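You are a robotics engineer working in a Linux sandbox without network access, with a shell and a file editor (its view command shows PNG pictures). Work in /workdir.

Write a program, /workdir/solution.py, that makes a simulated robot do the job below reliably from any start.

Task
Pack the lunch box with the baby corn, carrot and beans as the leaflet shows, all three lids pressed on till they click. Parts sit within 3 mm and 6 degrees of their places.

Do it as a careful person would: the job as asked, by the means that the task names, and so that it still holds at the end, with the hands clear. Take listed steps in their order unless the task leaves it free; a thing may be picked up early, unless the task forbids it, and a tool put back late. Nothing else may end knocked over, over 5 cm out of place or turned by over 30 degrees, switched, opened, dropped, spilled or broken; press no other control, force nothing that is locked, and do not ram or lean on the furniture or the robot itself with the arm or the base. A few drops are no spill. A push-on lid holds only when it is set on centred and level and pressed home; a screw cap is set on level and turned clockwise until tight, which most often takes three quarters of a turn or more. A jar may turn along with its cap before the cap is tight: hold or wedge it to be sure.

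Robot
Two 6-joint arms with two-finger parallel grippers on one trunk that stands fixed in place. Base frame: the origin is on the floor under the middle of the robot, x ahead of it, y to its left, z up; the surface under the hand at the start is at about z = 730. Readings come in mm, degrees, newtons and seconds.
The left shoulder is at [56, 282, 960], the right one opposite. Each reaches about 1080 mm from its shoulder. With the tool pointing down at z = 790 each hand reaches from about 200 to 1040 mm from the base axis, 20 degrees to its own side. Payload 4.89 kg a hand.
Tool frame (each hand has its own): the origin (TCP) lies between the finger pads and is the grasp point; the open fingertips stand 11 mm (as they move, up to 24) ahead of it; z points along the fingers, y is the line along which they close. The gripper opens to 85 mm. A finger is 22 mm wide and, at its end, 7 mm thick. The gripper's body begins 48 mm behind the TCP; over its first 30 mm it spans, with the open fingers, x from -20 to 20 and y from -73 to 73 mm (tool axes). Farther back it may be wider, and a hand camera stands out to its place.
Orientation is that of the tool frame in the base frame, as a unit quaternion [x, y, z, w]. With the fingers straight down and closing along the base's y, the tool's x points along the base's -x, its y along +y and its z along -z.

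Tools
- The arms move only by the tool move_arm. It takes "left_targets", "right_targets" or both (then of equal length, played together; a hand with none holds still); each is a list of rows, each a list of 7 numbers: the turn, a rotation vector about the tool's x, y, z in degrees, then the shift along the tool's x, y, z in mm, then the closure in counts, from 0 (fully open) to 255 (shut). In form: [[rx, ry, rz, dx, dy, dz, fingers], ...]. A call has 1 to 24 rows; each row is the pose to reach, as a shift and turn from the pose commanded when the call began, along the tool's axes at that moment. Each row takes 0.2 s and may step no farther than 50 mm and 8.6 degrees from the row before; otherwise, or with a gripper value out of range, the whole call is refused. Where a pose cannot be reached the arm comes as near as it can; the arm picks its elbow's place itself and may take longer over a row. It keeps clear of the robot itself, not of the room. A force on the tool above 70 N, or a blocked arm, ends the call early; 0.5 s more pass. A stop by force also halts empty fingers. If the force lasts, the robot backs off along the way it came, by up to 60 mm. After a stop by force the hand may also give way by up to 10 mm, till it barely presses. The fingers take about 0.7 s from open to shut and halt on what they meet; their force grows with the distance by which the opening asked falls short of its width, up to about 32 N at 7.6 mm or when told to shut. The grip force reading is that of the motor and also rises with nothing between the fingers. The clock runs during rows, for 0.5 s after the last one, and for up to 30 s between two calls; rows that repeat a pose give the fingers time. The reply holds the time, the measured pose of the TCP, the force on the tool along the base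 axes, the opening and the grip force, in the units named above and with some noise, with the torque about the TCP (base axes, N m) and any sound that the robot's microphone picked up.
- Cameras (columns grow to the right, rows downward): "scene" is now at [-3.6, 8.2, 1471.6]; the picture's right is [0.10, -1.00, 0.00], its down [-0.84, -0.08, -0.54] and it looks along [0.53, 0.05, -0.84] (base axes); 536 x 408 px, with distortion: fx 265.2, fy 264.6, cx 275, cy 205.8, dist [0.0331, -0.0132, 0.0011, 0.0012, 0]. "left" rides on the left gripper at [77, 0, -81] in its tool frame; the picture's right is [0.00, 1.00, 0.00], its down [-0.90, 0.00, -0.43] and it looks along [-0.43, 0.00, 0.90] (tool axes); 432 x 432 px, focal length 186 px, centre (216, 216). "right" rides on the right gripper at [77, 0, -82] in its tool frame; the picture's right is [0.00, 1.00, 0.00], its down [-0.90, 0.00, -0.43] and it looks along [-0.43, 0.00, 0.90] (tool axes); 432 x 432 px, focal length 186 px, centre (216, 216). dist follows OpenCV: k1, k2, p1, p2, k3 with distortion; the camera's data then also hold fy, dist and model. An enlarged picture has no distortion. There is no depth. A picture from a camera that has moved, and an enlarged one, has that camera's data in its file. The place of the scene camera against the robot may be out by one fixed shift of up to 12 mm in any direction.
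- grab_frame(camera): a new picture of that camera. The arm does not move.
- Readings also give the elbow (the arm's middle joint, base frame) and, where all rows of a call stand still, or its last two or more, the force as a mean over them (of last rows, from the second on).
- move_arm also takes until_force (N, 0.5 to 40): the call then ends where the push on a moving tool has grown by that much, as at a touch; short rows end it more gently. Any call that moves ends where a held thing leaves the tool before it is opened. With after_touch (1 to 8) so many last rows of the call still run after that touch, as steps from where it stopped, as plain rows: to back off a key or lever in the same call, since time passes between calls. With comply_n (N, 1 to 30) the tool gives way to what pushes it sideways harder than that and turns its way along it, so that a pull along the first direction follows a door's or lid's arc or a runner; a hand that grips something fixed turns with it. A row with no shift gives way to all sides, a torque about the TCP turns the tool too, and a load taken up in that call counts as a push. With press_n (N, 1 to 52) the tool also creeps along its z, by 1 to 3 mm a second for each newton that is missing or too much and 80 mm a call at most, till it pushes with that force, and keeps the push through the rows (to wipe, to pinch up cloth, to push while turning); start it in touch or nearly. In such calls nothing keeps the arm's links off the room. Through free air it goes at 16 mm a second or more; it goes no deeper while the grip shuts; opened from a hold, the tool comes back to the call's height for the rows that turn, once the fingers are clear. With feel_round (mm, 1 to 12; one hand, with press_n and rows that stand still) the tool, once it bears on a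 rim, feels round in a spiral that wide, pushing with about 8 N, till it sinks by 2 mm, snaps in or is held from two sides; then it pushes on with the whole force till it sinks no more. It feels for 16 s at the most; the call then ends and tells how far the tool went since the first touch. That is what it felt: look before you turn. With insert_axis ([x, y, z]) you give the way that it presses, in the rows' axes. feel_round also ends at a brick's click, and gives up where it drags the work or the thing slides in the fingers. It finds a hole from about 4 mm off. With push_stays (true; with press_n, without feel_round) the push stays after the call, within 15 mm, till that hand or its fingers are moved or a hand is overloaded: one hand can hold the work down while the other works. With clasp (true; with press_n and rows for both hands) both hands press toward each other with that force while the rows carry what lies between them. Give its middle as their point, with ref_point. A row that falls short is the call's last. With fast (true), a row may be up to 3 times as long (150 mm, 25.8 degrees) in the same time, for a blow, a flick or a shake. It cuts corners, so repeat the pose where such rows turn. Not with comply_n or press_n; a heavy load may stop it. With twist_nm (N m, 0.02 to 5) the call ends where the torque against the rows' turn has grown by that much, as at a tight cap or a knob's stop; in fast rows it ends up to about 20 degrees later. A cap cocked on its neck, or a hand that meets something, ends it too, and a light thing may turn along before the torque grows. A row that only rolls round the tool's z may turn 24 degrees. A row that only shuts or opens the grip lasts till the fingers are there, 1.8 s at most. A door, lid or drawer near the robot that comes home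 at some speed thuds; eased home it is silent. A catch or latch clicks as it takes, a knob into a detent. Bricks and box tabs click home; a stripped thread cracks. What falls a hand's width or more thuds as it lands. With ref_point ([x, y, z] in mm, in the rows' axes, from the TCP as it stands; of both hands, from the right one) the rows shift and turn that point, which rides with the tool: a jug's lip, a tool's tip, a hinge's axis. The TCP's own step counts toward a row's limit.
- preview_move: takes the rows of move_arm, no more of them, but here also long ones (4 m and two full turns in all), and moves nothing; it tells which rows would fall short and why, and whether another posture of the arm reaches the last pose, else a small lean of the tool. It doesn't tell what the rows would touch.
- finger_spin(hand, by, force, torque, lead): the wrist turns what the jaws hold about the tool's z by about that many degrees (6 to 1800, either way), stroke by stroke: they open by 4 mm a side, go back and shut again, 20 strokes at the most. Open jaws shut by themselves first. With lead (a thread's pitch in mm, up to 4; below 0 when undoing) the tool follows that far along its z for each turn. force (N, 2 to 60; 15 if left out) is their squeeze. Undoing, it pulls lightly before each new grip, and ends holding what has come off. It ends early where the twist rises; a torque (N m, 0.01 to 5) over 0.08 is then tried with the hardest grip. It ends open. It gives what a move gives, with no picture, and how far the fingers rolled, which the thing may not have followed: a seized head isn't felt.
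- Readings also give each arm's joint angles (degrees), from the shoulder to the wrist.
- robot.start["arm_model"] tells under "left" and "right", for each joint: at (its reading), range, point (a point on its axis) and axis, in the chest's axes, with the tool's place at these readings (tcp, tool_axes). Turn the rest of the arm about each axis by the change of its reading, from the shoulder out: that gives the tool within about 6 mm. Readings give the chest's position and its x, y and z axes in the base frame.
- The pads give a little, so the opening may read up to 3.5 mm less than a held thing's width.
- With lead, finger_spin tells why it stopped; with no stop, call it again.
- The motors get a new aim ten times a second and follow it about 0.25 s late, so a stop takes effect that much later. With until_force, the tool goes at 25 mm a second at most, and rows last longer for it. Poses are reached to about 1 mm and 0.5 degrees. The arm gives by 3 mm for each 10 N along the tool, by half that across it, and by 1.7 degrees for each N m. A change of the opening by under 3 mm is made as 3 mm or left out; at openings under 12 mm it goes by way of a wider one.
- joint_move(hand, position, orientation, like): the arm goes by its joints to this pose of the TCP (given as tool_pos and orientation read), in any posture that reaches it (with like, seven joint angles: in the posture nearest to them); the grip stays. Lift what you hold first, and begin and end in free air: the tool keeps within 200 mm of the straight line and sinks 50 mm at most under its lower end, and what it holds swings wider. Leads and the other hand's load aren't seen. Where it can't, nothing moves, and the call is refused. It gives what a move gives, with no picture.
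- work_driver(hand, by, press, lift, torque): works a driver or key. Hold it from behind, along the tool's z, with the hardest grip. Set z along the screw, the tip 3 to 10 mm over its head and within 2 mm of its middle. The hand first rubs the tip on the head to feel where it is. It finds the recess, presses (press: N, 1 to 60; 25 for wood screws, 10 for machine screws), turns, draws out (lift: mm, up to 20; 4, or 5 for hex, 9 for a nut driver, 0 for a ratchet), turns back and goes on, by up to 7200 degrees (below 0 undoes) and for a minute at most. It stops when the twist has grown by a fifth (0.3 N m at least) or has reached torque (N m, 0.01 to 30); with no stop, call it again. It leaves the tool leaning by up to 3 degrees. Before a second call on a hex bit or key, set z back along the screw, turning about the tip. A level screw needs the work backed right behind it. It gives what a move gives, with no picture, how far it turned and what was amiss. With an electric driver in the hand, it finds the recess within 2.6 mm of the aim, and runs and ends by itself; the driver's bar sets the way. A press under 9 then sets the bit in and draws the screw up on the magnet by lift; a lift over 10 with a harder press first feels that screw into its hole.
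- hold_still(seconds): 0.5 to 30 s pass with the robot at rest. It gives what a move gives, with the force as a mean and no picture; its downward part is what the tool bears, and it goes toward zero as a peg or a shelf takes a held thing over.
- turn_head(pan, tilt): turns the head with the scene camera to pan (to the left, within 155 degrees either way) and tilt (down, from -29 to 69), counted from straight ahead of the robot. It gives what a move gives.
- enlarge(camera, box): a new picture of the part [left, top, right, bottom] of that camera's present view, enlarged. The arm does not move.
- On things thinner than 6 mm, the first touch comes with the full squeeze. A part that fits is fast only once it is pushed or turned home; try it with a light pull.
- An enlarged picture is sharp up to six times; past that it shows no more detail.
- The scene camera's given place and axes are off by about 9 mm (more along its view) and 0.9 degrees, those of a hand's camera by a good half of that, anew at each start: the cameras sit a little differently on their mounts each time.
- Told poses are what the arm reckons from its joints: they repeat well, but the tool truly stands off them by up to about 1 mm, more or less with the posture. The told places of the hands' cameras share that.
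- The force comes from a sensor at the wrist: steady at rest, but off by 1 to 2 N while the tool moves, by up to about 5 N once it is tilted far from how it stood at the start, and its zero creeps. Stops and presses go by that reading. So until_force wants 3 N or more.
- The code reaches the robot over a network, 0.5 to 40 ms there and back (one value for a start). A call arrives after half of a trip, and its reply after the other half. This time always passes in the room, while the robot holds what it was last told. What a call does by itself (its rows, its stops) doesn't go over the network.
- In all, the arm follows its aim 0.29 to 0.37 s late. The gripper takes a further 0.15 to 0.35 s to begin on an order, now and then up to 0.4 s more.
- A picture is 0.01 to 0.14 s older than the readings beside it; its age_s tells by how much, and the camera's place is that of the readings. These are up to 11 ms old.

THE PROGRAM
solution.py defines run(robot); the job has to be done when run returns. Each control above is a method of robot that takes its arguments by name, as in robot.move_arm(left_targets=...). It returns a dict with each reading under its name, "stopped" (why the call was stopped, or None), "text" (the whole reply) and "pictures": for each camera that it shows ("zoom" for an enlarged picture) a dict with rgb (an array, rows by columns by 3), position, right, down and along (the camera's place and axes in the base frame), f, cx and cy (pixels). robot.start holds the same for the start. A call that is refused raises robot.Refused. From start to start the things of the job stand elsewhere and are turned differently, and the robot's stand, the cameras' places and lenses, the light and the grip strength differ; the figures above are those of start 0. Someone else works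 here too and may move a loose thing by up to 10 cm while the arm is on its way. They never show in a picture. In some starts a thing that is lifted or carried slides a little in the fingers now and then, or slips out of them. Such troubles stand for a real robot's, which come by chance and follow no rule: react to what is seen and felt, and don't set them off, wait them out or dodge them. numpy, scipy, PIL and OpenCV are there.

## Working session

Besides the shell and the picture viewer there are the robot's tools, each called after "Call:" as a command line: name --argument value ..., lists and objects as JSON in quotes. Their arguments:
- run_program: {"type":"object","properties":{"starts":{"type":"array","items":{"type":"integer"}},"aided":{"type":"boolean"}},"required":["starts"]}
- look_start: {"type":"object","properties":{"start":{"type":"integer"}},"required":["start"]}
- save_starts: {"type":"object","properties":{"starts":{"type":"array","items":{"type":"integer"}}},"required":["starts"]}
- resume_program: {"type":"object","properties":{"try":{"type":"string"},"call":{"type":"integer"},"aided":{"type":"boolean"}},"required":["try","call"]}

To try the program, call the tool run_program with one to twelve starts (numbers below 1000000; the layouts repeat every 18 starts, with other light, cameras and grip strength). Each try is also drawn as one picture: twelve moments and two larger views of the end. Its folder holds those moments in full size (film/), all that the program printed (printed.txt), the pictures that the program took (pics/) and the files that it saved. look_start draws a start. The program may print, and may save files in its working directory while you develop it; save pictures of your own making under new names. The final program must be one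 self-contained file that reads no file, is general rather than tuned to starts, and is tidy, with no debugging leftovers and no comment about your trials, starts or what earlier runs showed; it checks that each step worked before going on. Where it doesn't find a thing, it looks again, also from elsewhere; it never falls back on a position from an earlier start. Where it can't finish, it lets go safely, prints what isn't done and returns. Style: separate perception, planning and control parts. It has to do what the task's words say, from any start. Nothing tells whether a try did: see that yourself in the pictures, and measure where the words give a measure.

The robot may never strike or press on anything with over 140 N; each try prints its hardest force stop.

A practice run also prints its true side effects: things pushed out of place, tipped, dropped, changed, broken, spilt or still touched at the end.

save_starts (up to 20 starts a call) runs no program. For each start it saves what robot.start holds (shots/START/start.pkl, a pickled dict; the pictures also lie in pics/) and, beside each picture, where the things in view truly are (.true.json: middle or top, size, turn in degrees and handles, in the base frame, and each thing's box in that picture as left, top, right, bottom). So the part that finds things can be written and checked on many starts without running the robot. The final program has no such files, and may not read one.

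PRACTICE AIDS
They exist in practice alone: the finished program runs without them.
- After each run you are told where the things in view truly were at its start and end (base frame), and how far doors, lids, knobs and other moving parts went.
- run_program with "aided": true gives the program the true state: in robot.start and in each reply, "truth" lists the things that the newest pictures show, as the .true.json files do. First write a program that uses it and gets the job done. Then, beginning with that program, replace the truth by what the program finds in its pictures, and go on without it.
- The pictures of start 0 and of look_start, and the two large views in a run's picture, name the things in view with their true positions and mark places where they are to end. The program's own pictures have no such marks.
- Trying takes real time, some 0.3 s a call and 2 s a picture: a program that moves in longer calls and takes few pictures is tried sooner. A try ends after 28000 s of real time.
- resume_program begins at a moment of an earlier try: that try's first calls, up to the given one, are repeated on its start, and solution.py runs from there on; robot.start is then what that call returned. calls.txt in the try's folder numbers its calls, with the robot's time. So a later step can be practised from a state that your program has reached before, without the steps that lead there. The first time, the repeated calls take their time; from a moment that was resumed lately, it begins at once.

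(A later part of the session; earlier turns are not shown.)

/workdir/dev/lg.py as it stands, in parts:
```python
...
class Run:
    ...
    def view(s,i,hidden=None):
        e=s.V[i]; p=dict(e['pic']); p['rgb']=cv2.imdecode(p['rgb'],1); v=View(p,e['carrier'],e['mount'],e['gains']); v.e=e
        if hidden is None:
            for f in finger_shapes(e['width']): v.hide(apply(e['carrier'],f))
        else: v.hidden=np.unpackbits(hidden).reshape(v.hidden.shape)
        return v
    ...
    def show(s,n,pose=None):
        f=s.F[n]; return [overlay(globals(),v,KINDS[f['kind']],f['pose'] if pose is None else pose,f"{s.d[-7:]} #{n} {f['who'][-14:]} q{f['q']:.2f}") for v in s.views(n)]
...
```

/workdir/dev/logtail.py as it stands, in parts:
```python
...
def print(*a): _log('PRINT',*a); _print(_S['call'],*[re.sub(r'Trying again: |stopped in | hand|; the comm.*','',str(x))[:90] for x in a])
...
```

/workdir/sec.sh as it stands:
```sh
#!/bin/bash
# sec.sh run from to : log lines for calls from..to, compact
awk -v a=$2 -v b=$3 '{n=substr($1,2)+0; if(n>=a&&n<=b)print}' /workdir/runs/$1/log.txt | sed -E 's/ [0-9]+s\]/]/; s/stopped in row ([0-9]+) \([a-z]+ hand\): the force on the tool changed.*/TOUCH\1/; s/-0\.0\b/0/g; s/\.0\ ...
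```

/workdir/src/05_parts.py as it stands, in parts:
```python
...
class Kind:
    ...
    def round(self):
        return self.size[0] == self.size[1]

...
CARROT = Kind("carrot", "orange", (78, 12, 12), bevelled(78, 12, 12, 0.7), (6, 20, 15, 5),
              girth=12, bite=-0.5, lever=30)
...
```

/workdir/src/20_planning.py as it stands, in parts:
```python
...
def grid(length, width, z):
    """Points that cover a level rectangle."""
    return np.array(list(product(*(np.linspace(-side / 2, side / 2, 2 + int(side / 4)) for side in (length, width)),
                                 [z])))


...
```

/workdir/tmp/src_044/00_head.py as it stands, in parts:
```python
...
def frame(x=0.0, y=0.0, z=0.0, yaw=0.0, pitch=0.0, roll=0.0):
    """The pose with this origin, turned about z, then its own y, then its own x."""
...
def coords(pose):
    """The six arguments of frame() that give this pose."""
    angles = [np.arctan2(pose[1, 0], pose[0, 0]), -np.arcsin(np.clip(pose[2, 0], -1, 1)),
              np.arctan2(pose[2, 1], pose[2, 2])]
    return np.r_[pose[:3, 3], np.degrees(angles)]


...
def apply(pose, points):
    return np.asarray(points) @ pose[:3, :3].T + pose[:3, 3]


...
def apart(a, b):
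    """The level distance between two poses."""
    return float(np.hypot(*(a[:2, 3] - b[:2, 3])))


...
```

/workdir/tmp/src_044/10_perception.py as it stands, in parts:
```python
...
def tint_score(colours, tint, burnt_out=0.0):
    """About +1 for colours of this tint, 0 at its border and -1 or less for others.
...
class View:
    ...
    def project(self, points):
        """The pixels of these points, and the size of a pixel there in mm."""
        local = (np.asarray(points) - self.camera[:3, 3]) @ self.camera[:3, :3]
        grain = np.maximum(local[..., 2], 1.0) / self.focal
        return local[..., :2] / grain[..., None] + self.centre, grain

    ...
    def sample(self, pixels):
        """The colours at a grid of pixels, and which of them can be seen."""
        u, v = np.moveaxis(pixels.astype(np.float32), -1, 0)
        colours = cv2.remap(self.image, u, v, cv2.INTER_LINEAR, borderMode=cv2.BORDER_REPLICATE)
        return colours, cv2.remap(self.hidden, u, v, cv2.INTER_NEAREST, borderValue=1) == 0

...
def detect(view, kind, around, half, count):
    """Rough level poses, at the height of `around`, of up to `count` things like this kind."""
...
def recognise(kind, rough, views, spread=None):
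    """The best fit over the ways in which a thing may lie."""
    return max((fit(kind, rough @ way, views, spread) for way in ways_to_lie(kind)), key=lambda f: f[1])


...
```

```bash
cd /workdir && grep -nE "=====|ROW bean|PRINT" runs/044_start117/log.txt | grep -A12 "===== bean" | cut -c1-150 | head -12; python dev/low2.py 044 bean | awk '{print $1,$2,$3,$4,$5,$6,$7,$8,$9,$10,$12 $13 $14}' | paste - -
```

```text
507:[451 550s] ===== bean [0.0, -20.2, -13.0, 0.0]
536:[477 588s] ROW bean v156 [[0.4, -6.8, 0.1]] true [] PUSH 45 [473.1, 63.0, 775.6, 0.2, -0.0, 14.0] [472.7, 71.8, 775.6, 0.2, -0.0, 14.0]
551:[490 608s] ROW bean v158 [[0.4, -2.1, -0.1]] true [] PUSH 45 [474.1, 67.2, 775.6, 0.1, -0.0, 14.0] [473.7, 71.3, 775.6, 0.2, -0.0, 14.0]
567:[504 628s] ROW bean v160 [[0.1, -0.2, -0.2]] true []
569:[504 628s] ===== bean [0.0, -45.0, -13.0, 0.0]
609:[540 665s] ROW bean v167 [[0.1, -0.2, -0.1], [2.8, 1.6, 1.4]] true [] PUSH 70 [487.7, 8.9, 767.4, -178.4, -0.0, 0.0] [484.2, 5.0, 767.4, -179.8, -
625:[554 686s] ROW bean v169 [[0.2, -0.1, -0.2], [2.7, 0.3, 0.8]] true []
627:[554 686s] ===== bean [0.0, -32.6, -13.0, 0.0]
656:[580 722s] ROW bean v176 [[-0.0, -0.3, -0.4], [2.6, 0.3, 0.5], [0.1, -0.1, 0.0]] true []
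658:[580 722s] ===== sauce pot [0.0, -78.0, -6.5, -90.0]
691:[608 762s] ===== sauce pot lid [0.0, 0.0, 12.5, 0.0]
727:[640 807s] ===== box lid [0.0, 0.0, 27.5, 90.0]
s17 119 w10.0 fit0 dx-0.2 (-0.3 p+0.2 q1.0) left-0.0 F0.2 [-1.4,0.0,-0.1]	s18 120 w10.3 fit0 dx-0.1 (-0.1 p+2.2 q1.0) left0.0 F0.9 [-0.7,-11.3,0.1]
s18 120 w10.1 fit0 dx+0.0 (+0.0 p+1.1 q1.0) left-0.3 F0.8 [-0.8,1.0,-0.1]	s19 114 w9.6 fit0 dx+0.4 (+0.6 p-0.1 q0.94) left1.0 F1.0 [-0.2,-0.2,-0.1]
s19 117 w9.6 fit0 dx-0.3 (-0.4 p-1.1 q0.95) left1.0 F2.8 [0.1,-0.1,0.0]	s20 112 w10.1 fit0 dx+0.3 (+0.4 p+3.0 q1.0) left0.7 F0.8T [0.2,12.4,-0.1]
s20 114 w9.9 fit0 dx+0.1 (+0.2 p+0.8 q0.95) left0.4 F2.0 [-0.3,12.2,-0.0]	s20 123 w10.0 fit0 dx-0.2 (-0.3 p-3.4 q1.0) left0.7 F2.6 [0.2,0.1,-0.0]
s20 112 w10.1 fit0 dx-0.3 (-0.5 p-3.3 q1.0) left1.0 F2.7 [-0.3,0.2,0.1]	s20 113 w10.0 fit0 dx+0.2 (+0.3 p-5.8 q1.0) left0.8 F1.4 [0.3,0.5,0.2]
s20 115 w10.0 fit0 dx-0.2 (-0.3 p-4.7 q0.93) left1.0 F2.7 [0.0,-12.0,-0.1]	s20 113 w10.0 fit0 dx-0.1 (-0.1 p+4.0 q1.0) left1.0 F1.4 [0.6,-11.6,0.1]
s20 116 w9.6 fit0 dx-0.1 (-0.1 p-8.4 q0.97) left1.0 F3.7 [0.5,-12.1,0.1]	s20 121 w8.7 fit0 dx-0.1 (-0.1 p-12.5 q0.71) left1.0 F2.4 [0.5,-0.3,-0.2]
s21 115 w9.6 fit0 dx-0.2 (-0.3 p-6.8 q0.92) left0.9 F2.3 [-0.8,0.1,0.3]	s21 121 w8.7 fit0 dx+0.0 (+0.0 p+14.3 q0.62) left1.2 F2.4 [0.2,-10.9,-0.1]
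s23 122 w10.0 fit0 dx-0.5 (-1.0 p+0.1 q1.0) left0.7 F0.5 [-1.5,-0.0,-0.8]	s23 116 w10.5 fit0 dx+0.0 (+0.1 p-3.9 q1.0) left1.0 F2.7 [-0.0,-0.6,0.1]
s24 122 w9.6 fit0 dx-0.2 (-0.2 p-3.3 q1.0) left0.7 F1.7 [-0.5,-11.1,-0.3]	s26 118 w10.4 fit0 dx+0.1 (+0.2 p+6.1 q0.95) left2.5 F0.0T [-0.3,-7.9,-0.3]
s26 118 w10.4 fit0 dx-0.4 (-0.8 p-11.1 q0.91) left0.6 F3.3 [-1.0,-1.1,0.4]	s26 123 w10.0 fit0 dx-0.2 (-0.3 p-3.0 q1.0) left1.2 F3.4 [0.7,-6.8,0.0]
s27 119 w10.0 fit0 dx-0.5 (-0.7 p-0.8 q1.0) left0.9 F2.9 [-0.3,-7.0,0.1]	s27 117 w9.9 fit0 dx+0.5 (+0.8 p+2.7 q0.93) left0.6 F3.7 [0.4,-6.8,0.1]
s28 120 w10.1 fit0 dx+0.1 (+0.2 p+4.5 q1.0) left2.3 F0.6T [-0.3,-0.7,-1.0]	s31 116 w9.9 fit0 dx+0.4 (+0.5 p+3.0 q1.0) left0.6 F2.0T [0.4,-0.1,-0.2]
s31 115 w9.2 fit0 dx+0.1 (+0.2 p+10.7 q0.88) left0.7 F2.9 [0.2,0.4,0.2]	s32 118 w9.9 fit0 dx-0.1 (-0.1 p-6.5 q1.0) left1.0 F0.6T [0.1,-0.4,0.1]
s32 121 w9.3 fit0 dx+0.0 (+0.0 p+7.6 q0.98) left1.2 F0.5T [0.0,-0.3,-0.2]	s32 123 w10.4 fit0 dx-0.1 (-0.2 p+2.0 q1.0) left0.9 F3.3 [-0.0,-0.5,0.3]
s32 119 w10.4 fit0 dx-0.3 (-0.4 p-1.6 q1.0) left1.1 F1.9 [-0.3,-0.3,-0.0]	s32 122 w9.6 fit0 dx-0.1 (-0.1 p+2.6 q1.0) left1.3 F0.3T [1.1,-0.5,-0.1]
s32 113 w10.0 fit0 dx-0.1 (-0.1 p-5.9 q0.98) left1.4 F1.2 [0.3,-0.0,0.2]	s32 114 w9.9 fit0 dx+0.2 (+0.3 p+0.3 q0.95) left0.8 F1.0 [0.2,-1.2,-0.2]
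s32 112 w10.1 fit0 dx-0.2 (-0.3 p-2.9 q1.0) left1.0 F2.0 [-0.1,0.1,0.1]	s33 117 w9.6 fit0 dx+0.0 (+0.0 p-6.6 q0.96) left-0.5 F1.4 [2.8,1.6,1.4]
```

```bash
cd /workdir && ./sec.sh 044_start117 515 541 190 | grep -v "identify\|settle"; echo; ./sec.sh 044_start118 279 305 170 | grep -v "identify\|settle\|check_base"
```

```text
[515] preview right hand would fall short: row 2 (row 2: the arm would meet the other arm; short by 42 mm and 0 degrees; no clear posture reaches the last pose 
[516] preview right hand would fall short: row 2 (row 2: the arm would meet the other arm; short by 42 mm and 0 degrees; no clear posture reaches the last pose 
[517] preview right hand would fall short: row 2 (row 2: the arm would meet the other arm; short by 51 mm and 0 degrees; no clear posture reaches the last pose 
[518] preview right hand would fall short: row 2 (row 2: the arm would meet the other arm; short by 51 mm and 0 degrees; no clear posture reaches the last pose 
[519] preview right hand would fall short: row 2 (row 2: the arm would meet the other arm; short by 29 mm and 0 degrees; no clear posture reaches the last pose 
[520] preview right hand would fall short: row 2 (row 2: the arm would meet the other arm; short by 42 mm and 0 degrees; no clear posture reaches the last pose 
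[521] preview right hand would fall short: row 2 (row 2: the arm would meet the other arm; short by 41 mm and 0 degrees; no clear posture reaches the last pose 
[522] preview right hand would fall short: row 2 (row 2: the arm would meet the other arm; short by 51 mm and 0 degrees; no clear posture reaches the last pose 
[523] preview right hand would fall short: row 2 (row 2: the arm would meet the other arm; short by 29 mm and 0 degrees; no clear posture reaches the last pose 
[524] preview right hand would fall short: row 2 (row 2: the arm would meet the other arm; short by 41 mm and 0 degrees; no clear posture reaches the last pose 
[525] preview right hand would fall short: row 2 (row 2: the arm would meet the other arm; short by 50 mm and 0 degrees; no clear posture reaches the last pose 
[526] GRASP bean [313.6,352.3,735,110.4,0,0] hold [-18,0,-21.9,0,0,0] 14.2 -3.7
[527] r travel 5 [307.2,369.6,784.5,110.2,0.2,0] F [-0.6,-0.2,1.1] T [0.01,-0.08,0.03] w 14.1 0 
[528] r probe 7 [307.3,369.6,756.4,110.2,0.2,0] F [-0.4,0.1,1.1] T [-0.06,-0.07,0.02] w 14.1 0 
[529] r grip 1 [307.3,369.6,756.4,110.2,0.1,0.1] F [-0.4,0,0.9] T [-0.03,-0.08,0.02] w 9.6 24.4 
[530] r travel 20 [491.9,-1.1,844,0.3,-0.3,0.1] F [-0.4,0.4,0.6] T [-0.1,-0.04,0.02] w 9.6 24.2 
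[531] fit #289 check_hold bean [473.6,-1.4,822.5,0.4,-0.3,0.1] d [0,-0.2,0,0.1,0,0] q 0.98
[531] fit #290 check_hold bean [473.6,-1.4,822.5,0.4,-0.3,0.1] d [0,-0.2,0,0.1,0,0] q 0.96
[531] fit #291 check_hold bean [473.5,-1.4,822,0.5,-6.9,0.1] d [-0.1,-0.3,-0.5,0.2,-6.6,0] q 0.98
[532] fit #292 check_base/measure box [473.2,79.9,764,0.2,0,0] d [-0.1,0.1,0,0,0,0] q 1
[532] fit #293 check_base/measure box [473.2,79.9,764,0.2,0,0] d [-0.1,0.1,0,0,0,0] q 1
[532] RELEASE [-24.3,-0.1,31.6,-33.4]
[533] r lower 7 [467.3,35.1,852,0,-33.2,0.1] F [-1.6,-1.8,1] T [0.21,-0.14,0.16] w 9.6 24.4 
[534] SETTLE 1 [-0.11,0.02,0.12,-0.14,0.19,0.04] [-0.05,0.12,0.2,-0.14,0.19,0.04]
[535] r lower/probe 17 [467.7,35.1,803.4,0,-33.2,0.1] F [-1.4,-1.2,1.4] T [0.15,-0.09,0.1] w 9.6 23.9 
[536] r let_go/grip 1 [467.7,35.1,803.4,0,-33.2,0.1] F [-1.4,-1.2,1.4] T [0.14,-0.1,0.09] w 13.5 0.1 
[537] r check/tidy/check_row/look_down_on/travel 4 [467.7,35.3,844.8,0,-33.2,0.1] F [-1.3,-1.1,0.7] T [0.13,-0.14,0.08] w 13.5 0 
[538] r check/tidy/check_row/look_down_on/travel 8 [522.8,46.8,844.9,0,0,0.1] F [-0.5,-0.1,0.7] T [-0.02,-0.08,0.03] w 85.2 0 
[539] fit #294 check/tidy/check_row/check_base/measure box [473,79.9,764,0.2,0,0] d [-0.1,0,0,0,0,0] q 1
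[539] fit #295 check/tidy/check_row/check_base/measure box [473,79.9,764,0.2,0,0] d [-0.1,0,0,0,0,0] q 1
[540] ROW bean v167 [[0.1,-0.2,-0.1],[2.8,1.6,1.4]] true [] PUSH 70 [487.7,8.9,767.4,-178.4,0,0] [484.2,5,767.4,-179.8,0,0]
[541] r check/tidy/sweep/travel 7 [488.3,9,813,1.5,-0.1,0.2] F [-0.2,0,1] T [-0.03,-0.02,0.03] w 70.5 0 

[279] GRASP carrot [342,478.4,748,56.4,0,0] hold [-30,0,-23.6,0,0,0] 24 -6.4
[280] l travel 7 [358.5,503.5,799.3,56.5,0.2,0.1] F [-0.1,-1.3,-0.2] T [0.2,-0.02,0.01] w 23.9 0 
[281] l probe 7 [358.6,503.5,771.4,56.5,0.1,0.1] F [0.2,-0.4,0.2] T [0.07,0.03,0.01] w 23.9 0.1 
[282] l grip 1 [358.6,503.4,771.5,56.5,0.1,0.1] F [0.2,-0.5,0.1] T [0.07,0.02,0.02] w 12 18.8 
[283] l travel 16 [502.4,47.1,844.5,0,0.1,-0.2] F [-0.4,-0.7,-0.2] T [0.1,-0.06,0] w 12 19.7 
[284] fit #256 check_hold carrot [472,46.9,821,0.2,0,-0.2] d [-0.3,-0.1,0,0.2,0,0] q 0.91
[284] fit #257 check_hold carrot [471.8,46.9,821,0.2,0,-0.2] d [-0.5,-0.1,0,0.2,0,0] q 0.91
[284] fit #258 check_hold carrot [471.7,46.9,820.5,0.1,12.5,-0.2] d [-0.6,-0.2,-0.4,0.1,12.5,0] q 0.89
[285] RELEASE [-25.1,0.1,29.2,-30.9]
[286] l lower 7 [478,80.8,852.3,-0.3,-30.9,0.3] F [0.5,-1,-0.7] T [0.12,-0.02,0.01] w 12 18.8 
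[290] SETTLE 4 [-0.45,-0.26,-0.15,-0.15,0.05,0.24] [-0.25,-0.06,0.19,-0.01,0.05,0.16]
[291] l lower/probe 16 [478.2,81.3,809.1,-0.2,-30.9,0.2] F [0,-0.7,-0.2] T [0.06,-0.03,-0.01] w 12 19.7 TOUCH16
[291] PRINT Trying again: the carrot touched down too early
[292] l recover 3 [478.3,81.3,809.5,-0.2,-30.9,0.2] F [-0.1,-0.6,0.1] T [0.06,-0.04,-0.01] w 12 19.1 
[293] l recover 4 [478.3,81.2,846,-0.2,-30.9,0.2] F [0.2,-0.6,-0.9] T [0.07,-0.06,-0.04] w 12 19.7 
[293] ===== carrot [0,0.8,-12,0]
[294] l travel 6 [504.6,46.9,845.5,-0.2,0.1,0] F [-0.2,-0.7,-0.5] T [0.11,-0.04,0] w 12 18.8 
[295] fit #261 check_hold carrot [474.1,46.9,820.3,0,-3.1,0] d [-0.2,0,0,0,0,0] q 0.91
[295] fit #262 check_hold carrot [474,46.9,820.3,0,-3.1,0] d [-0.3,0,0,0,0,0] q 0.93
[295] fit #263 check_hold carrot [474.1,46.9,822.6,0,1.6,0] d [0,0,2.3,0,4.7,0] q 0.93
[296] RELEASE [-24.8,0.1,29.5,-27.4]
[297] l lower 6 [479.8,81.2,853.2,-0.2,-27.8,-0.1] F [0.2,-0.6,-0.4] T [0.07,-0.03,-0.01] w 12 19 
[303] SETTLE 6 [-0.14,0.14,0.32,-0.08,-0.4,-0.11] [-0.23,-0.06,0.14,-0.02,0.18,0.14]
[304] l lower/probe 17 [480.2,80.9,808.6,-0.2,-27.2,0.2] F [0.2,-0.1,-0.5] T [0,-0.03,-0.03] w 12 19.5 TOUCH17
[304] PRINT Trying again: the carrot touched down too early
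[305] l recover 3 [480.2,80.9,808.9,-0.2,-27.2,0.2] F [0.1,-0.1,-0.5] T [0,-0.03,-0.03] w 12 19.6 
```

```bash
cd /workdir && f(){ echo "--- $1"; ./sec.sh 044_start$1 $2 $3 150 | grep -E "GRASP|PRINT|check_hold|fit #[0-9]+ inspect| grip |NOTE| probe "; }; f 113 640 668; f 115 538 565; f 121 355 450; f 118 572 586
```

```text
--- 113
[646] fit #371 inspect box lid [765.3,-341.3,751.3,97.2,0.1,0.1] d [-1.6,-0.7,3.7,0.7,-1.6,4.7] q 0.99
[647] GRASP box lid [765.3,-341.3,752.5,97.2,0,0] hold [0,0,-24.1,0,0,0] 41 -6.5
[650] r probe 7 [765.8,-341.4,784.9,97,0,0.2] F [0,1.3,1.7] T [-0.19,0.04,0.05] w 41.6 0 TOUCH7
[650] PRINT Trying again: the fingers met something on the way to the box lid
[660] fit #374 inspect box lid [752.6,-313.6,751.6,97.6,0,0.2] d [-0.1,0.3,0.1,0,0,-0.4] q 0.99
[661] GRASP box lid [752.6,-313.6,752.5,97.6,0,0] hold [0,0,-24.1,0,0,0] 41 -6.5
[664] r probe 7 [753,-313,777.1,97.9,-0.2,-0.2] F [-0.2,1,0.4] T [-0.16,-0.02,0.04] w 41.2 0.1 
[665] r grip 1 [753,-313,777,97.9,-0.2,-0.2] F [-0.2,0.9,0.1] T [-0.15,-0.04,0.03] w 28.8 40 
[667] fit #376 check_hold box lid [504.3,-18.9,821.2,89.7,0,0] d [0.7,-0.2,0,-0.2,0,0] q 0.94
[667] fit #377 check_hold box lid [504,-19.7,819.3,89.7,0,0] d [0,0.1,-1.9,-0.2,0,0] q 0.9
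[667] fit #378 check_hold box lid [504.3,-19,821.3,89.6,-0.4,0] d [0.7,-0.2,0.1,-0.2,-0.4,0] q 0.93
--- 115
[541] fit #371 inspect box lid [563.8,-294.9,751.6,90,-0.1,0.1] d [-1.6,-0.6,3.1,0.6,-1.2,3.8] q 0.98
[542] GRASP box lid [563.8,-294.9,752.5,90,0,0] hold [0,0,-24.1,0,0,0] 41 -6.5
[545] r probe 7 [564.1,-294.8,777.3,89.8,0.1,0.1] F [-0.3,-0.8,-0.3] T [0.11,-0.04,0.02] w 41.2 0.1 
[546] r grip 1 [564,-294.8,777.3,89.8,0.1,0.1] F [-0.7,-1.2,0.4] T [0.17,-0.05,0.03] w 17.6 0.2 
[547] r grip 1 [564.3,-294.8,777.7,89.8,0.1,0.1] F [0.7,-0.8,1.1] T [0.12,-0.05,0.02] w 41.2 0 
[547] PRINT Trying again: the fingers missed the box lid
[557] fit #374 inspect box lid [542.1,-247.2,752.1,90.6,-0.2,0] d [2.2,-1,3.7,0,-0.1,5.7] q 0.95
[558] GRASP box lid [542.1,-247.2,752.5,90.6,0,0] hold [0,0,-24.1,0,0,0] 41 -6.5
[560] r probe 7 [542.1,-247.3,776.3,90.8,0.2,0] F [-0.1,-0.5,0.4] T [0.08,-0.02,0.04] w 40.8 0 
[561] r grip 1 [542.1,-247.4,776.3,90.8,0.2,0] F [0.1,-0.9,0.1] T [0.13,-0.01,0.04] w 29.2 32.4 
[563] fit #376 check_hold box lid [303.1,-19.2,821.6,90.1,-0.5,-0.1] d [-0.2,0.2,0,-0.2,0,0] q 0.94
[563] fit #377 check_hold box lid [303.1,-18.9,821.8,90.1,-0.5,-0.1] d [0,0.2,0.2,-0.2,0,0] q 0.93
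[563] fit #378 check_hold box lid [303.1,-19.4,821.5,90.1,-1,-0.1] d [-0.5,0.2,-0.1,-0.2,-0.5,0] q 0.93
--- 121
[362] fit #281 inspect carrot [778.6,-165.1,745.1,81.2,-2.5,9.8] d [1.9,-1,-2.3,-1.8,3.2,1.9] q 0.53
[371] fit #288 inspect carrot [777.5,-161.3,742,81.2,1.5,8.5] d [-0.3,1.7,-0.4,-0.1,-0.9,-1] q 0
[376] fit #291 inspect carrot [834.5,-229.5,735.6,84.4,9.3,-3.5] d [-0.2,-0.1,-1,-0.3,6.7,-4.3] q 0.1
[382] fit #295 inspect carrot [856.4,-171.5,753.4,85.5,-10.5,7.5] d [-6,2.3,11,0.7,-9.5,1.3] q 0.22
[387] PRINT Trying again: the carrot is not where it was
[393] NOTE carrot [] of [([442,-299],0.57)]
[397] NOTE carrot [] of []
[400] NOTE carrot [] of []
[405] NOTE carrot [] of [([695,-196],0)]
[414] NOTE carrot [[809,-219,748,88]] of [([809,-219],0.82),([875,-214],0.59),([647,-37],0),([830,28],0),([829,-75],0),([530,-581],0)]
[421] NOTE carrot [[809,-219,748,88]] of [([833,126],0),([826,30],0),([646,104],0)]
[430] fit #345 inspect carrot [814,-168.7,744.3,85.8,-0.5,7.6] d [3.7,-2.2,-5.9,-0.2,0.4,4] q 0.61
[431] GRASP carrot [814,-168.7,744.3,85.8,-0.5,7.6] hold [-30,0,-23.6,0,0,0] 24 -5.7
[433] r probe 7 [815.9,-138.7,791.4,85.5,-0.5,-0.3] F [0.1,0,-0.6] T [0,0,-0.01] w 23.5 0 TOUCH4
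[433] PRINT Trying again: the fingers met something on the way to the carrot
[440] NOTE carrot [[814,-169,744,86]] of [([699,-212],0),([695,-156],0)]
[444] NOTE carrot [[814,-169,744,86]] of []
[447] NOTE carrot [[814,-169,744,86]] of []
--- 118
[574] fit #392 inspect box lid [606.2,-245.1,751.4,92.2,-0.1,0.2] d [0,0,0,0,-0.1,-0.2] q 0.98
[575] GRASP box lid [606.2,-245.1,752.5,92.2,0,0] hold [0,0,-24.1,0,0,0] 41 -6.5
[577] r probe 7 [606,-244.7,776.5,92.3,-0.2,0] F [0.6,0.1,0.1] T [-0.02,0.08,0.01] w 41.6 0 
[578] r grip 1 [606,-244.7,776.5,92.3,-0.2,0] F [-0.1,0,0.5] T [-0.03,0.02,-0.01] w 28.8 31.6 
[580] fit #394 check_hold box lid [351.7,80.6,820.9,90,0.4,-0.1] d [1.7,0.4,0,-0.1,0,0] q 0.57
[580] fit #395 check_hold box lid [352.2,78.9,813.1,90,0.4,-0.1] d [0,-0.1,-7.8,-0.2,0,0] q 0.9
[580] fit #396 check_hold box lid [352.4,79.5,815.4,90,-0.3,-0.1] d [0.6,-0.2,-5.5,-0.1,-0.7,0] q 0.89
[585] PRINT Trying again: the box lid has to be taken afresh
```

```bash
cd /workdir && f(){ echo "--- $1"; ./sec.sh 044_start$1 $2 $3 150 | grep -E "GRASP|PRINT|check_hold"; }; f 114 440 454; f 121 530 542; f 121 605 620; f 119 372 386; f 118 355 368; ./sec.sh 044_start117 505 514 200 | grep -v identify | head
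```

```text
--- 114
[446] GRASP bean [320.6,28.2,735,85.8,0,0] hold [-6,0,-10.3,-90,0,0] 85.2 0.5
[454] PRINT Trying again: the bean has to be taken afresh
--- 121
[533] GRASP bean [369.6,219.5,735,102,0,0] hold [-12,0,-10.3,-90,0,0] 85.2 4
[542] PRINT Trying again: the bean has to be taken afresh
--- 121
[612] GRASP bean [600.9,50.5,747,83.5,0,0] hold [0,0,-10.3,90,0,0] 85.2 -0.5
[620] PRINT Trying again: the bean has to be taken afresh
--- 119
[378] GRASP carrot [558.6,442,736,4.1,0,0] hold [-6,0,-12.6,-90,0,0] 85.2 0.5
[386] PRINT Trying again: the carrot has to be taken afresh
--- 118
[358] GRASP carrot [615.8,490.2,745.1,45.9,12.7,-12.4] hold [-30,0,-23.6,0,0,0] 24 -6.5
[363] fit #286 check_hold carrot [471.5,45.7,821.1,0,-0.3,-0.1] d [0.1,0,0,0,0,0] q 0.33
[363] fit #287 check_hold carrot [471.4,45.4,821.1,0,-0.3,-0.1] d [0,-0.4,0,0.1,0,0] q 0.35
[363] fit #288 check_hold carrot [471.1,45.4,829.1,0,11.2,-0.1] d [-0.3,-0.4,8.1,0.1,11.6,0] q 0.93
[368] PRINT Trying again: the carrot has to be taken afresh
[505] r inspect/arm_for/use/park/travel 15 [479.8,-440.3,1028.8,-0.1,0.1,0.1] F [-0.1,0.2,0.4] T [-0.04,-0.03,0.01] w 85.2 0 
[506] preview left hand would fall short: row 5 (row 5: the arm would meet the robot's body; short by 35 mm and 0 degrees; no clear posture reaches the last pos
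[507] l inspect/arm_for/use/park/travel 8 [639.8,599.6,1150.1,0,0.1,0.1] F [-1,-0.2,-0.1] T [0.02,-0.16,0.01] w 85.2 0.1 
[509] r inspect/travel 21 [367.9,406.8,890.1,112.8,0.1,0.1] F [-0.3,-0.4,0.6] T [0.05,-0.06,0.02] w 85.2 0.1 
[513] r inspect/travel 5 [315,352.4,845.2,112.8,0,0] F [0,0.4,0.7] T [-0.07,0,0.02] w 85.2 0 
[514] fit #287 inspect bean [313.6,352.3,735.9,110.4,0.5,-0.3] d [0.6,1.3,-4.4,-2.2,-7,0] q 1
[514] recognise #288 inspect bean [313.6,352.3,735.9,110.4,0.4,0] d [0,1.3,-4.4,-2.2,0.4,0] q 1
```

```bash
cd /workdir && grep -E "NOTE carrot|GRASP carrot|PRINT" runs/044_start121/log.txt | sed -E 's/\.0\b//g' | cut -c1-260; grep -E "identify.*carrot" runs/044_start121/log.txt | grep sightings | sed -E 's/\.0\b//g; s/ d \[.*\] q/ q/' | cut -c1-130 | head -30
```

```text
[70 69s] NOTE carrot [[408, 128, 748, 19], [512, 352, 748, 82], [443, -299, 748, 1]] of [([408, 128], 1), ([512, 352], 0.88), ([443, -299], 0.62), ([769, -214], 0)]
[250 325s] PRINT Trying again: the baby corn has to be taken afresh
[285 368s] GRASP carrot [407.5, 127.9, 748, 18.4, -0, 0] hold [-30, 0, -23.6, 0, -0, 0] 24 -6.3
[325 424s] GRASP carrot [512, 351.5, 748, 83.4, -0, 0] hold [-30, 0, -23.6, 0, -0, 0] 24 -6.5
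[344 454s] NOTE carrot [[443, -299, 748, 1]] of []
[354 460s] NOTE carrot [[779, -166, 748, 85]] of [([779, -166], 0.72), ([794, -260], 0.67), ([829, -241], 0.58), ([858, -119], 0.5), ([825, 129], 0), ([810, 31], 0)]
[387 474s] PRINT Trying again: the carrot is not where it was
[393 480s] NOTE carrot [] of [([442, -299], 0.57)]
[397 485s] NOTE carrot [] of []
[400 488s] NOTE carrot [] of []
[405 495s] NOTE carrot [] of [([695, -196], 0)]
[414 499s] NOTE carrot [[809, -219, 748, 88]] of [([809, -219], 0.82), ([875, -214], 0.59), ([647, -37], 0), ([830, 28], 0), ([829, -75], 0), ([530, -581], 0)]
[421 505s] NOTE carrot [[809, -219, 748, 88]] of [([833, 126], 0), ([826, 30], 0), ([646, 104], 0)]
[431 514s] GRASP carrot [814, -168.7, 744.3, 85.8, -0.5, 7.6] hold [-30, 0, -23.6, 0, -0, 0] 24 -5.7
[433 518s] PRINT Trying again: the fingers met something on the way to the carrot
[440 524s] NOTE carrot [[814, -169, 744, 86]] of [([699, -212], 0), ([695, -156], 0)]
[444 530s] NOTE carrot [[814, -169, 744, 86]] of []
[447 533s] NOTE carrot [[814, -169, 744, 86]] of []
[460 539s] NOTE carrot [[845, -263, 748, 155]] of [([845, -263], 0.67), ([888, -245], 0.58), ([820, -219], 0.53), ([822, -171], 0.48), ([843, 129], 0), ([647, 116], 0), ([646, -34], 0), ([832, 28], 0), ([838, -77], 0)]
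[467 544s] NOTE carrot [[845, -263, 748, 155]] of [([585, -581], 0.56), ([641, -611], 0), ([488, -581], 0), ([717, -636], 0)]
[474 549s] NOTE carrot [[417, 442, 748, 148]] of [([417, 442], 0.68), ([360, 320], 0), ([360, 390], 0)]
[477 553s] NOTE carrot [[417, 442, 748, 148]] of []
[485 559s] NOTE carrot [[417, 442, 748, 148]] of [([360, 6], 0), ([362, 76], 0), ([362, 132], 0), ([696, -206], 0)]
[495 563s] NOTE carrot [[417, 442, 748, 148]] of [([822, -174], 0.64), ([888, -216], 0.59), ([820, -221], 0.59), ([647, -34], 0), ([837, 26], 0), ([838, -76], 0), ([523, -582], 0)]
[499 570s] NOTE carrot [[417, 442, 748, 148]] of []
[509 577s] GRASP carrot [409.6, 448.4, 742.2, 145.1, 9.2, 13.7] hold [-30, 0, -23.6, 0, 0, 0] 24 -6.5
[542 635s] PRINT Trying again: the bean has to be taken afresh
[620 750s] PRINT Trying again: the bean has to be taken afresh
[869 1053s] PRINT The lunch box is packed and all three lids clicked.
[25 24s] identify #32 survey/sightings carrot [442.7, -299.2, 748, 1.4, -5.4, -5.4] q 0.62
[65 69s] identify #127 survey/sightings carrot [511.8, 351.6, 748, 82.1, 17.1, -0.8] q 0.88
[66 69s] identify #130 survey/sightings carrot [408, 128.3, 748, 19, -1.7, 5.9] q 1
[352 460s] identify #273 fetch/choose/search/sightings carrot [829.2, -241.3, 748, 78.6, 5.3, -0.6] q 0.58
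[353 460s] identify #275 fetch/choose/search/sightings carrot [779.1, -166.3, 748, 84.5, -8.4, -18.6] q 0.72
[354 460s] identify #278 fetch/choose/search/sightings carrot [793.6, -259.6, 748, 152.7, 1.3, 3.1] q 0.67
[393 480s] identify #304 fetch/choose/search/sightings carrot [442.1, -299.4, 748, -1.5, -4.2, 8.4] q 0.57
[409 499s] identify #320 fetch/choose/search/sightings carrot [875.3, -214.3, 748, 88.8, -5.7, -1.2] q 0.59
[413 499s] identify #329 fetch/choose/search/sightings carrot [808.7, -219.2, 748, 87.7, -5.4, 8.5] q 0.82
[457 539s] identify #371 fetch/choose/search/sightings carrot [887.5, -244.9, 748, 83.3, 4.9, 1.6] q 0.58
[460 539s] identify #377 fetch/choose/search/sightings carrot [845.2, -262.7, 748, 154.9, -15.1, 3.8] q 0.67
[466 544s] identify #390 fetch/choose/search/sightings carrot [584.7, -581, 748, 3.8, -5.7, -1.9] q 0.56
[472 549s] identify #396 fetch/choose/search/sightings carrot [417.4, 441.5, 748, 148, -6.8, 4] q 0.68
[489 563s] identify #420 fetch/choose/search/sightings carrot [888.2, -215.7, 748, 90.2, -5.7, 0.8] q 0.59
[491 563s] identify #424 fetch/choose/search/sightings carrot [822.2, -173.8, 748, 90.9, -8, 7.8] q 0.64
[494 563s] identify #433 fetch/choose/search/sightings carrot [820.2, -220.6, 748, 89.8, -5.7, 3.8] q 0.59
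```

```bash
cd /workdir && cat dev/lg.py | head -40; sed -n 1,40p dev/sv.py
```

```text
from util import *
src(globals(),'00','05','10','20','30','40')
np.set_printoptions(precision=2,suppress=True,linewidth=200)
KINDS={k.name+'_flat'*(k is FLAT_DIVIDER):k for k in list(globals().values()) if isinstance(k,Kind)}
class Run:
    def __init__(s,d):
        s.d=d; L=load(d); s.V=L['views']; s.F=L['fits']
    def view(s,i,hidden=None):
        e=s.V[i]; p=dict(e['pic']); p['rgb']=cv2.imdecode(p['rgb'],1); v=View(p,e['carrier'],e['mount'],e['gains']); v.e=e
        if hidden is None:
            for f in finger_shapes(e['width']): v.hide(apply(e['carrier'],f))
        else: v.hidden=np.unpackbits(hidden).reshape(v.hidden.shape)
        return v
    def views(s,n): f=s.F[n]; return [s.view(i,h) for i,h in zip(f['views'],f['hidden'])]
    def show(s,n,pose=None):
        f=s.F[n]; return [overlay(globals(),v,KINDS[f['kind']],f['pose'] if pose is None else pose,f"{s.d[-7:]} #{n} {f['who'][-14:]} q{f['q']:.2f}") for v in s.views(n)]
if __name__=='__main__':
    ims=[]
    for a in sys.argv[1:]:
        if '_' in a: R=Run(a)
        elif a[0]=='v': ims.append(R.view(int(a[1:])).image)
        else: ims+=R.show(int(a))
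    grid(ims,min(len(ims),4 if len(ims)>6 else 3),scale=1 if len(ims)<7 else .85)
"""survey quality: true vs false sightings from NOTE lines"""
from lg import *
import re,glob
N={'baby corn':'baby corn cob','carrot':'carrot baton','bean':'trimmed bean','chopstick':'short chopstick','box lid':'lunch box lid'}
for d in sorted(glob.glob(f'../runs/{sys.argv[1]}*')):
    d=d.split('/')[-1]; R=Run(d); T={}
    for v in R.V:
        if v['who'].startswith('survey'):
            for t in v['truth'] or []: T[(t['name'],round(t['centre'][0]/8),round(t['centre'][1]/8))]=t
    T=list(T.values()); out=[]
    for l in [l for l in open(f'../runs/{d}/log.txt') if 'NOTE' in l][:9]:
        k=re.search(r'NOTE ([a-z ]+) \[',l).group(1); S=eval(l.split(' of ')[1]); mine=[t for t in T if t['name']==N.get(k,k)]
        if k=='chopstick cover': continue
        near=lambda p,t:np.hypot(p[0]-t['centre'][0],p[1]-t['centre'][1])<18
        for t in mine:
            q=max([q for p,q in S if near(p,t)],default=0)
            if q<.8 and not(k=='divider' and q>.7): out.append(f"LOW {k}@{t['centre']} {q}".replace('.0',''))
        for p,q in S:
            if q>.6 and not any(near(p,t) for t in mine): out.append(f"false {k}@{p} {q} {[t['name'][-6:] for t in T if near(p,t)]}".replace('.0','').replace('[]',''))
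    print(d,'; '.join(out).replace(', ',','))
```

```bash
cd /workdir/dev && cat > s1.py <<'EOF'
from lg import *
R=Run('044_start121'); true=frame(409.6,448.4,742.2,145.1,9.2,13.7); ims=[]
for i,e in enumerate(R.V):
    if 'overlook' in e['who'] and e['side']=='left':
        v=R.view(i); px,_=v.project(true[:3,3])
        if not (0<px.min() and px.max()<len(v.image)): continue
        around=frame(523+40,v.camera[1,3],CARROT.resting_z)
        D=detect(v,CARROT,around,330,30); k=[j for j,d in enumerate(D) if apart(d,true)<30]
        print(i,e['call'],px.round(),'rank',k,[coords(D[j])[:4] for j in k],[round(recognise(CARROT,D[j],[v],(20,20,0,*CARROT.spread[1:]))[1],2) for j in k],len(D),[coords(d)[:2].round().tolist() for d in D[:7]])
        if len(ims)<4: ims+= [v.image, np.dstack([np.clip(0.5+1.5*tint_score(v.image,'orange'),0,1)*255]*3)]
ims+=R.show(329)+R.show(396)
grid(ims,3)
EOF
python s1.py
```

```text
34 52 [267. 114.] rank [1] [array([426.5 , 431.56, 748.  , 160.  ])] [np.float64(0.17)] 2 [[512.0, 352.0], [426.0, 432.0]]
159 396 [177. 176.] rank [0] [array([422.  , 431.76, 748.  , 155.  ])] [np.float64(0.22)] 1 [[422.0, 432.0]]
186 443 [268. 112.] rank [0] [array([426.5 , 431.27, 748.  , 160.  ])] [np.float64(0.2)] 1 [[426.0, 431.0]]
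207 470 [174. 176.] rank [0] [array([422.  , 434.11, 748.  , 160.  ])] [np.float64(0.24)] 1 [[422.0, 434.0]]Traceback (most recent call last):
  File "/workdir/dev/s1.py", line 12, in <module>
    grid(ims,3)
    ~~~~^^^^^^^
TypeError: grid() missing 1 required positional argument: 'z'
```

View /workdir/tmp/a.png

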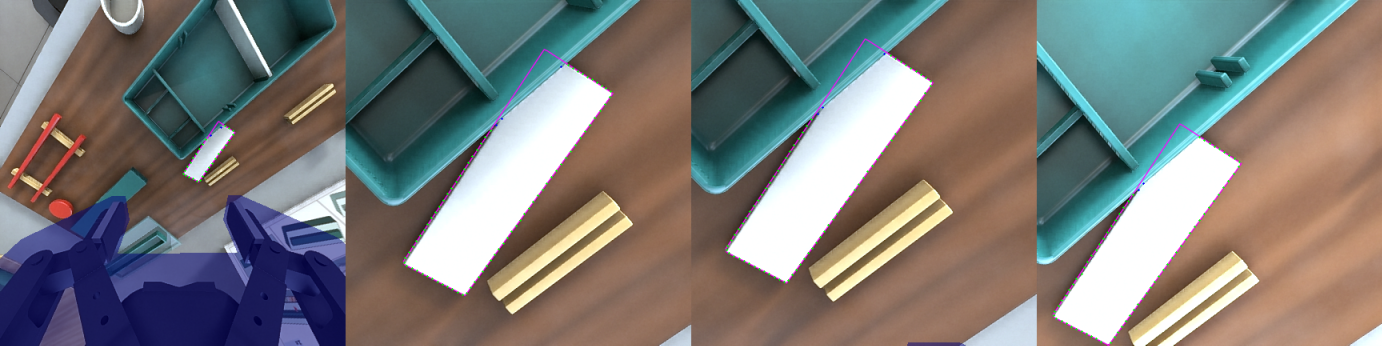

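```bash
cd /workdir/dev && sed -i 's/^from util import \*$/from util import *\nfrom util import grid as montage/; s/    grid(ims,/    montage(ims,/' lg.py && sed -i 's/^grid(ims,3)/montage(ims,3)/' s1.py && python s1.py >/dev/null
```

```text
(no output)
```

View /workdir/tmp/a.png

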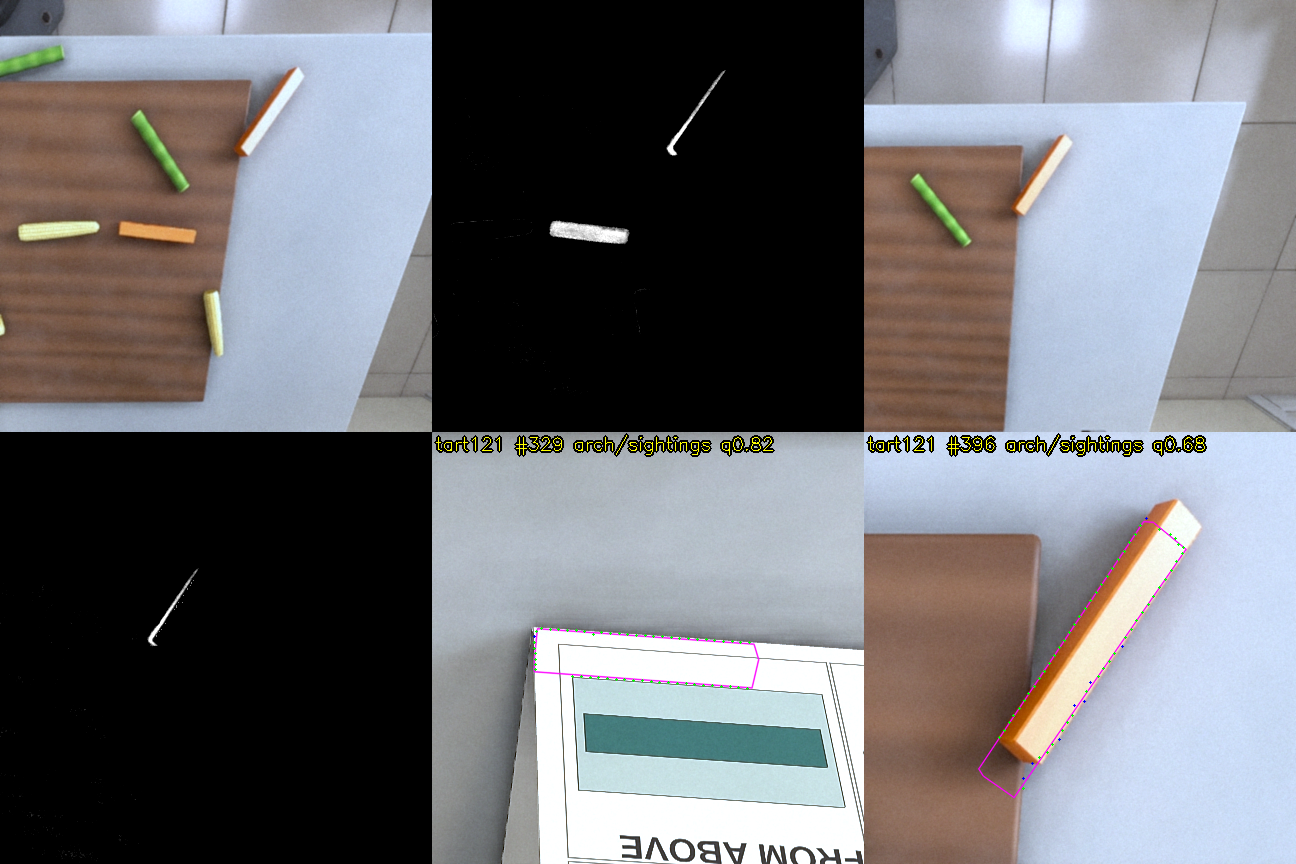

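```bash
cd /workdir/dev && cat > s2.py <<'EOF'
from lg import *
R=Run('044_start121'); true=frame(409.6,448.4,742.2,145.1,9.2,13.7)
ids=[34,159,186,207]+R.F[396]['views']+[f['views'][-1] for f in R.F if 500<f['call']<510 and f['kind']=='carrot']
for i in dict.fromkeys(ids):
    v=R.view(i); pts=apply(true,[(-25,0,6),(0,0,6),(25,0,6),(0,6,0),(0,-6,0),(20,-25,-6),(20,25,-6)])
    c,_=v.sample(v.project(pts[None])[0]); print(i,v.e['who'][-16:],v.e['gains'].round(2),c[0].round().astype(int).tolist())
print([(f['call'],f['f'],round(f['q'],2)) for f in R.F if 500<f['call']<510 and f['kind']=='carrot'])
EOF
python s2.py; cat reg.py; ls ../shots | wc -l
```

```text
34 survey/overlook [0.83 0.97 1.22] [[228, 243, 245], [228, 245, 253], [229, 250, 255], [150, 80, 38], [226, 240, 250], [179, 191, 215], [162, 174, 192]]
159 /search/overlook [0.83 0.97 1.22] [[242, 228, 196], [241, 232, 211], [240, 243, 232], [171, 96, 45], [240, 230, 210], [195, 206, 229], [169, 180, 201]]
186 /search/overlook [0.83 0.97 1.22] [[239, 255, 255], [241, 255, 255], [243, 255, 255], [158, 83, 35], [243, 255, 255], [193, 204, 227], [173, 184, 207]]
207 /search/overlook [0.83 0.97 1.22] [[232, 219, 191], [231, 227, 207], [225, 227, 219], [159, 83, 36], [228, 218, 200], [187, 199, 218], [160, 171, 190]]
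209 search/sightings [0.83 0.97 1.22] [[246, 234, 202], [245, 235, 213], [248, 251, 243], [173, 92, 41], [248, 237, 216], [206, 219, 242], [173, 185, 204]]
232 ct/sight/matches [0.83 0.97 1.22] [[241, 236, 217], [244, 255, 255], [243, 255, 255], [145, 74, 27], [243, 252, 253], [196, 207, 231], [152, 163, 186]]
233 ct/sight/matches [0.83 0.97 1.22] [[232, 225, 208], [233, 244, 247], [233, 255, 255], [137, 71, 26], [233, 243, 245], [186, 195, 220], [144, 155, 178]]
234 fetch/inspect [0.83 0.97 1.22] [[240, 224, 199], [239, 232, 216], [238, 230, 213], [151, 95, 71], [240, 232, 214], [186, 196, 220], [164, 178, 199]]
[(504, 'identify', 0.0), (505, 'identify', np.float64(0.74)), (508, 'fit', np.float64(0.88)), (508, 'recognise', np.float64(0.8))]
from lg import *
from multiprocessing import Pool
def one(d):
    R=Run(d); o=[]
    for n,f in enumerate(R.F):
        if 'sightings' in f['who'] or (NAMES and not any(a in f['kind'] for a in NAMES)): continue
        k=KINDS[f['kind']]; p,q=globals()[f['f']](k,f['guess'],R.views(n),*f['args'],**f['kw']); t=f['truth']
        e=lambda p: np.linalg.norm((p[:3,3]-t['centre'])[:2 if len(f['views'])==1 else 3]) if t else 0
        o.append((d,n,f['kind'],f['who'].split('/')[-1],f['q'],q,e(f['pose']),e(p),apart(p,f['pose'])))
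    return o
NAMES=[a for a in sys.argv[1:] if '_' not in a]
D=[d.split('/')[-1] for a in sys.argv[1:] if '_' in a for d in sorted(glob.glob(f'../runs/{a}*'))]
O=sum(Pool(4).map(one,D),[]); G={}
for o in O: G.setdefault(o[2:4],[]).append(o)
for k,v in sorted(G.items()):
    a=np.array([o[4:] for o in v]); print(k,len(v),'q',a[:,:2].mean(0),'min',a[:,:2].min(0),'err',a[:,2:4].mean(0),'max',a[:,2:].max(0),[(o[0][-2:],o[1]) for o in v if o[5]<o[4]-.15 or o[7]>o[6]+1][:5])
18
```

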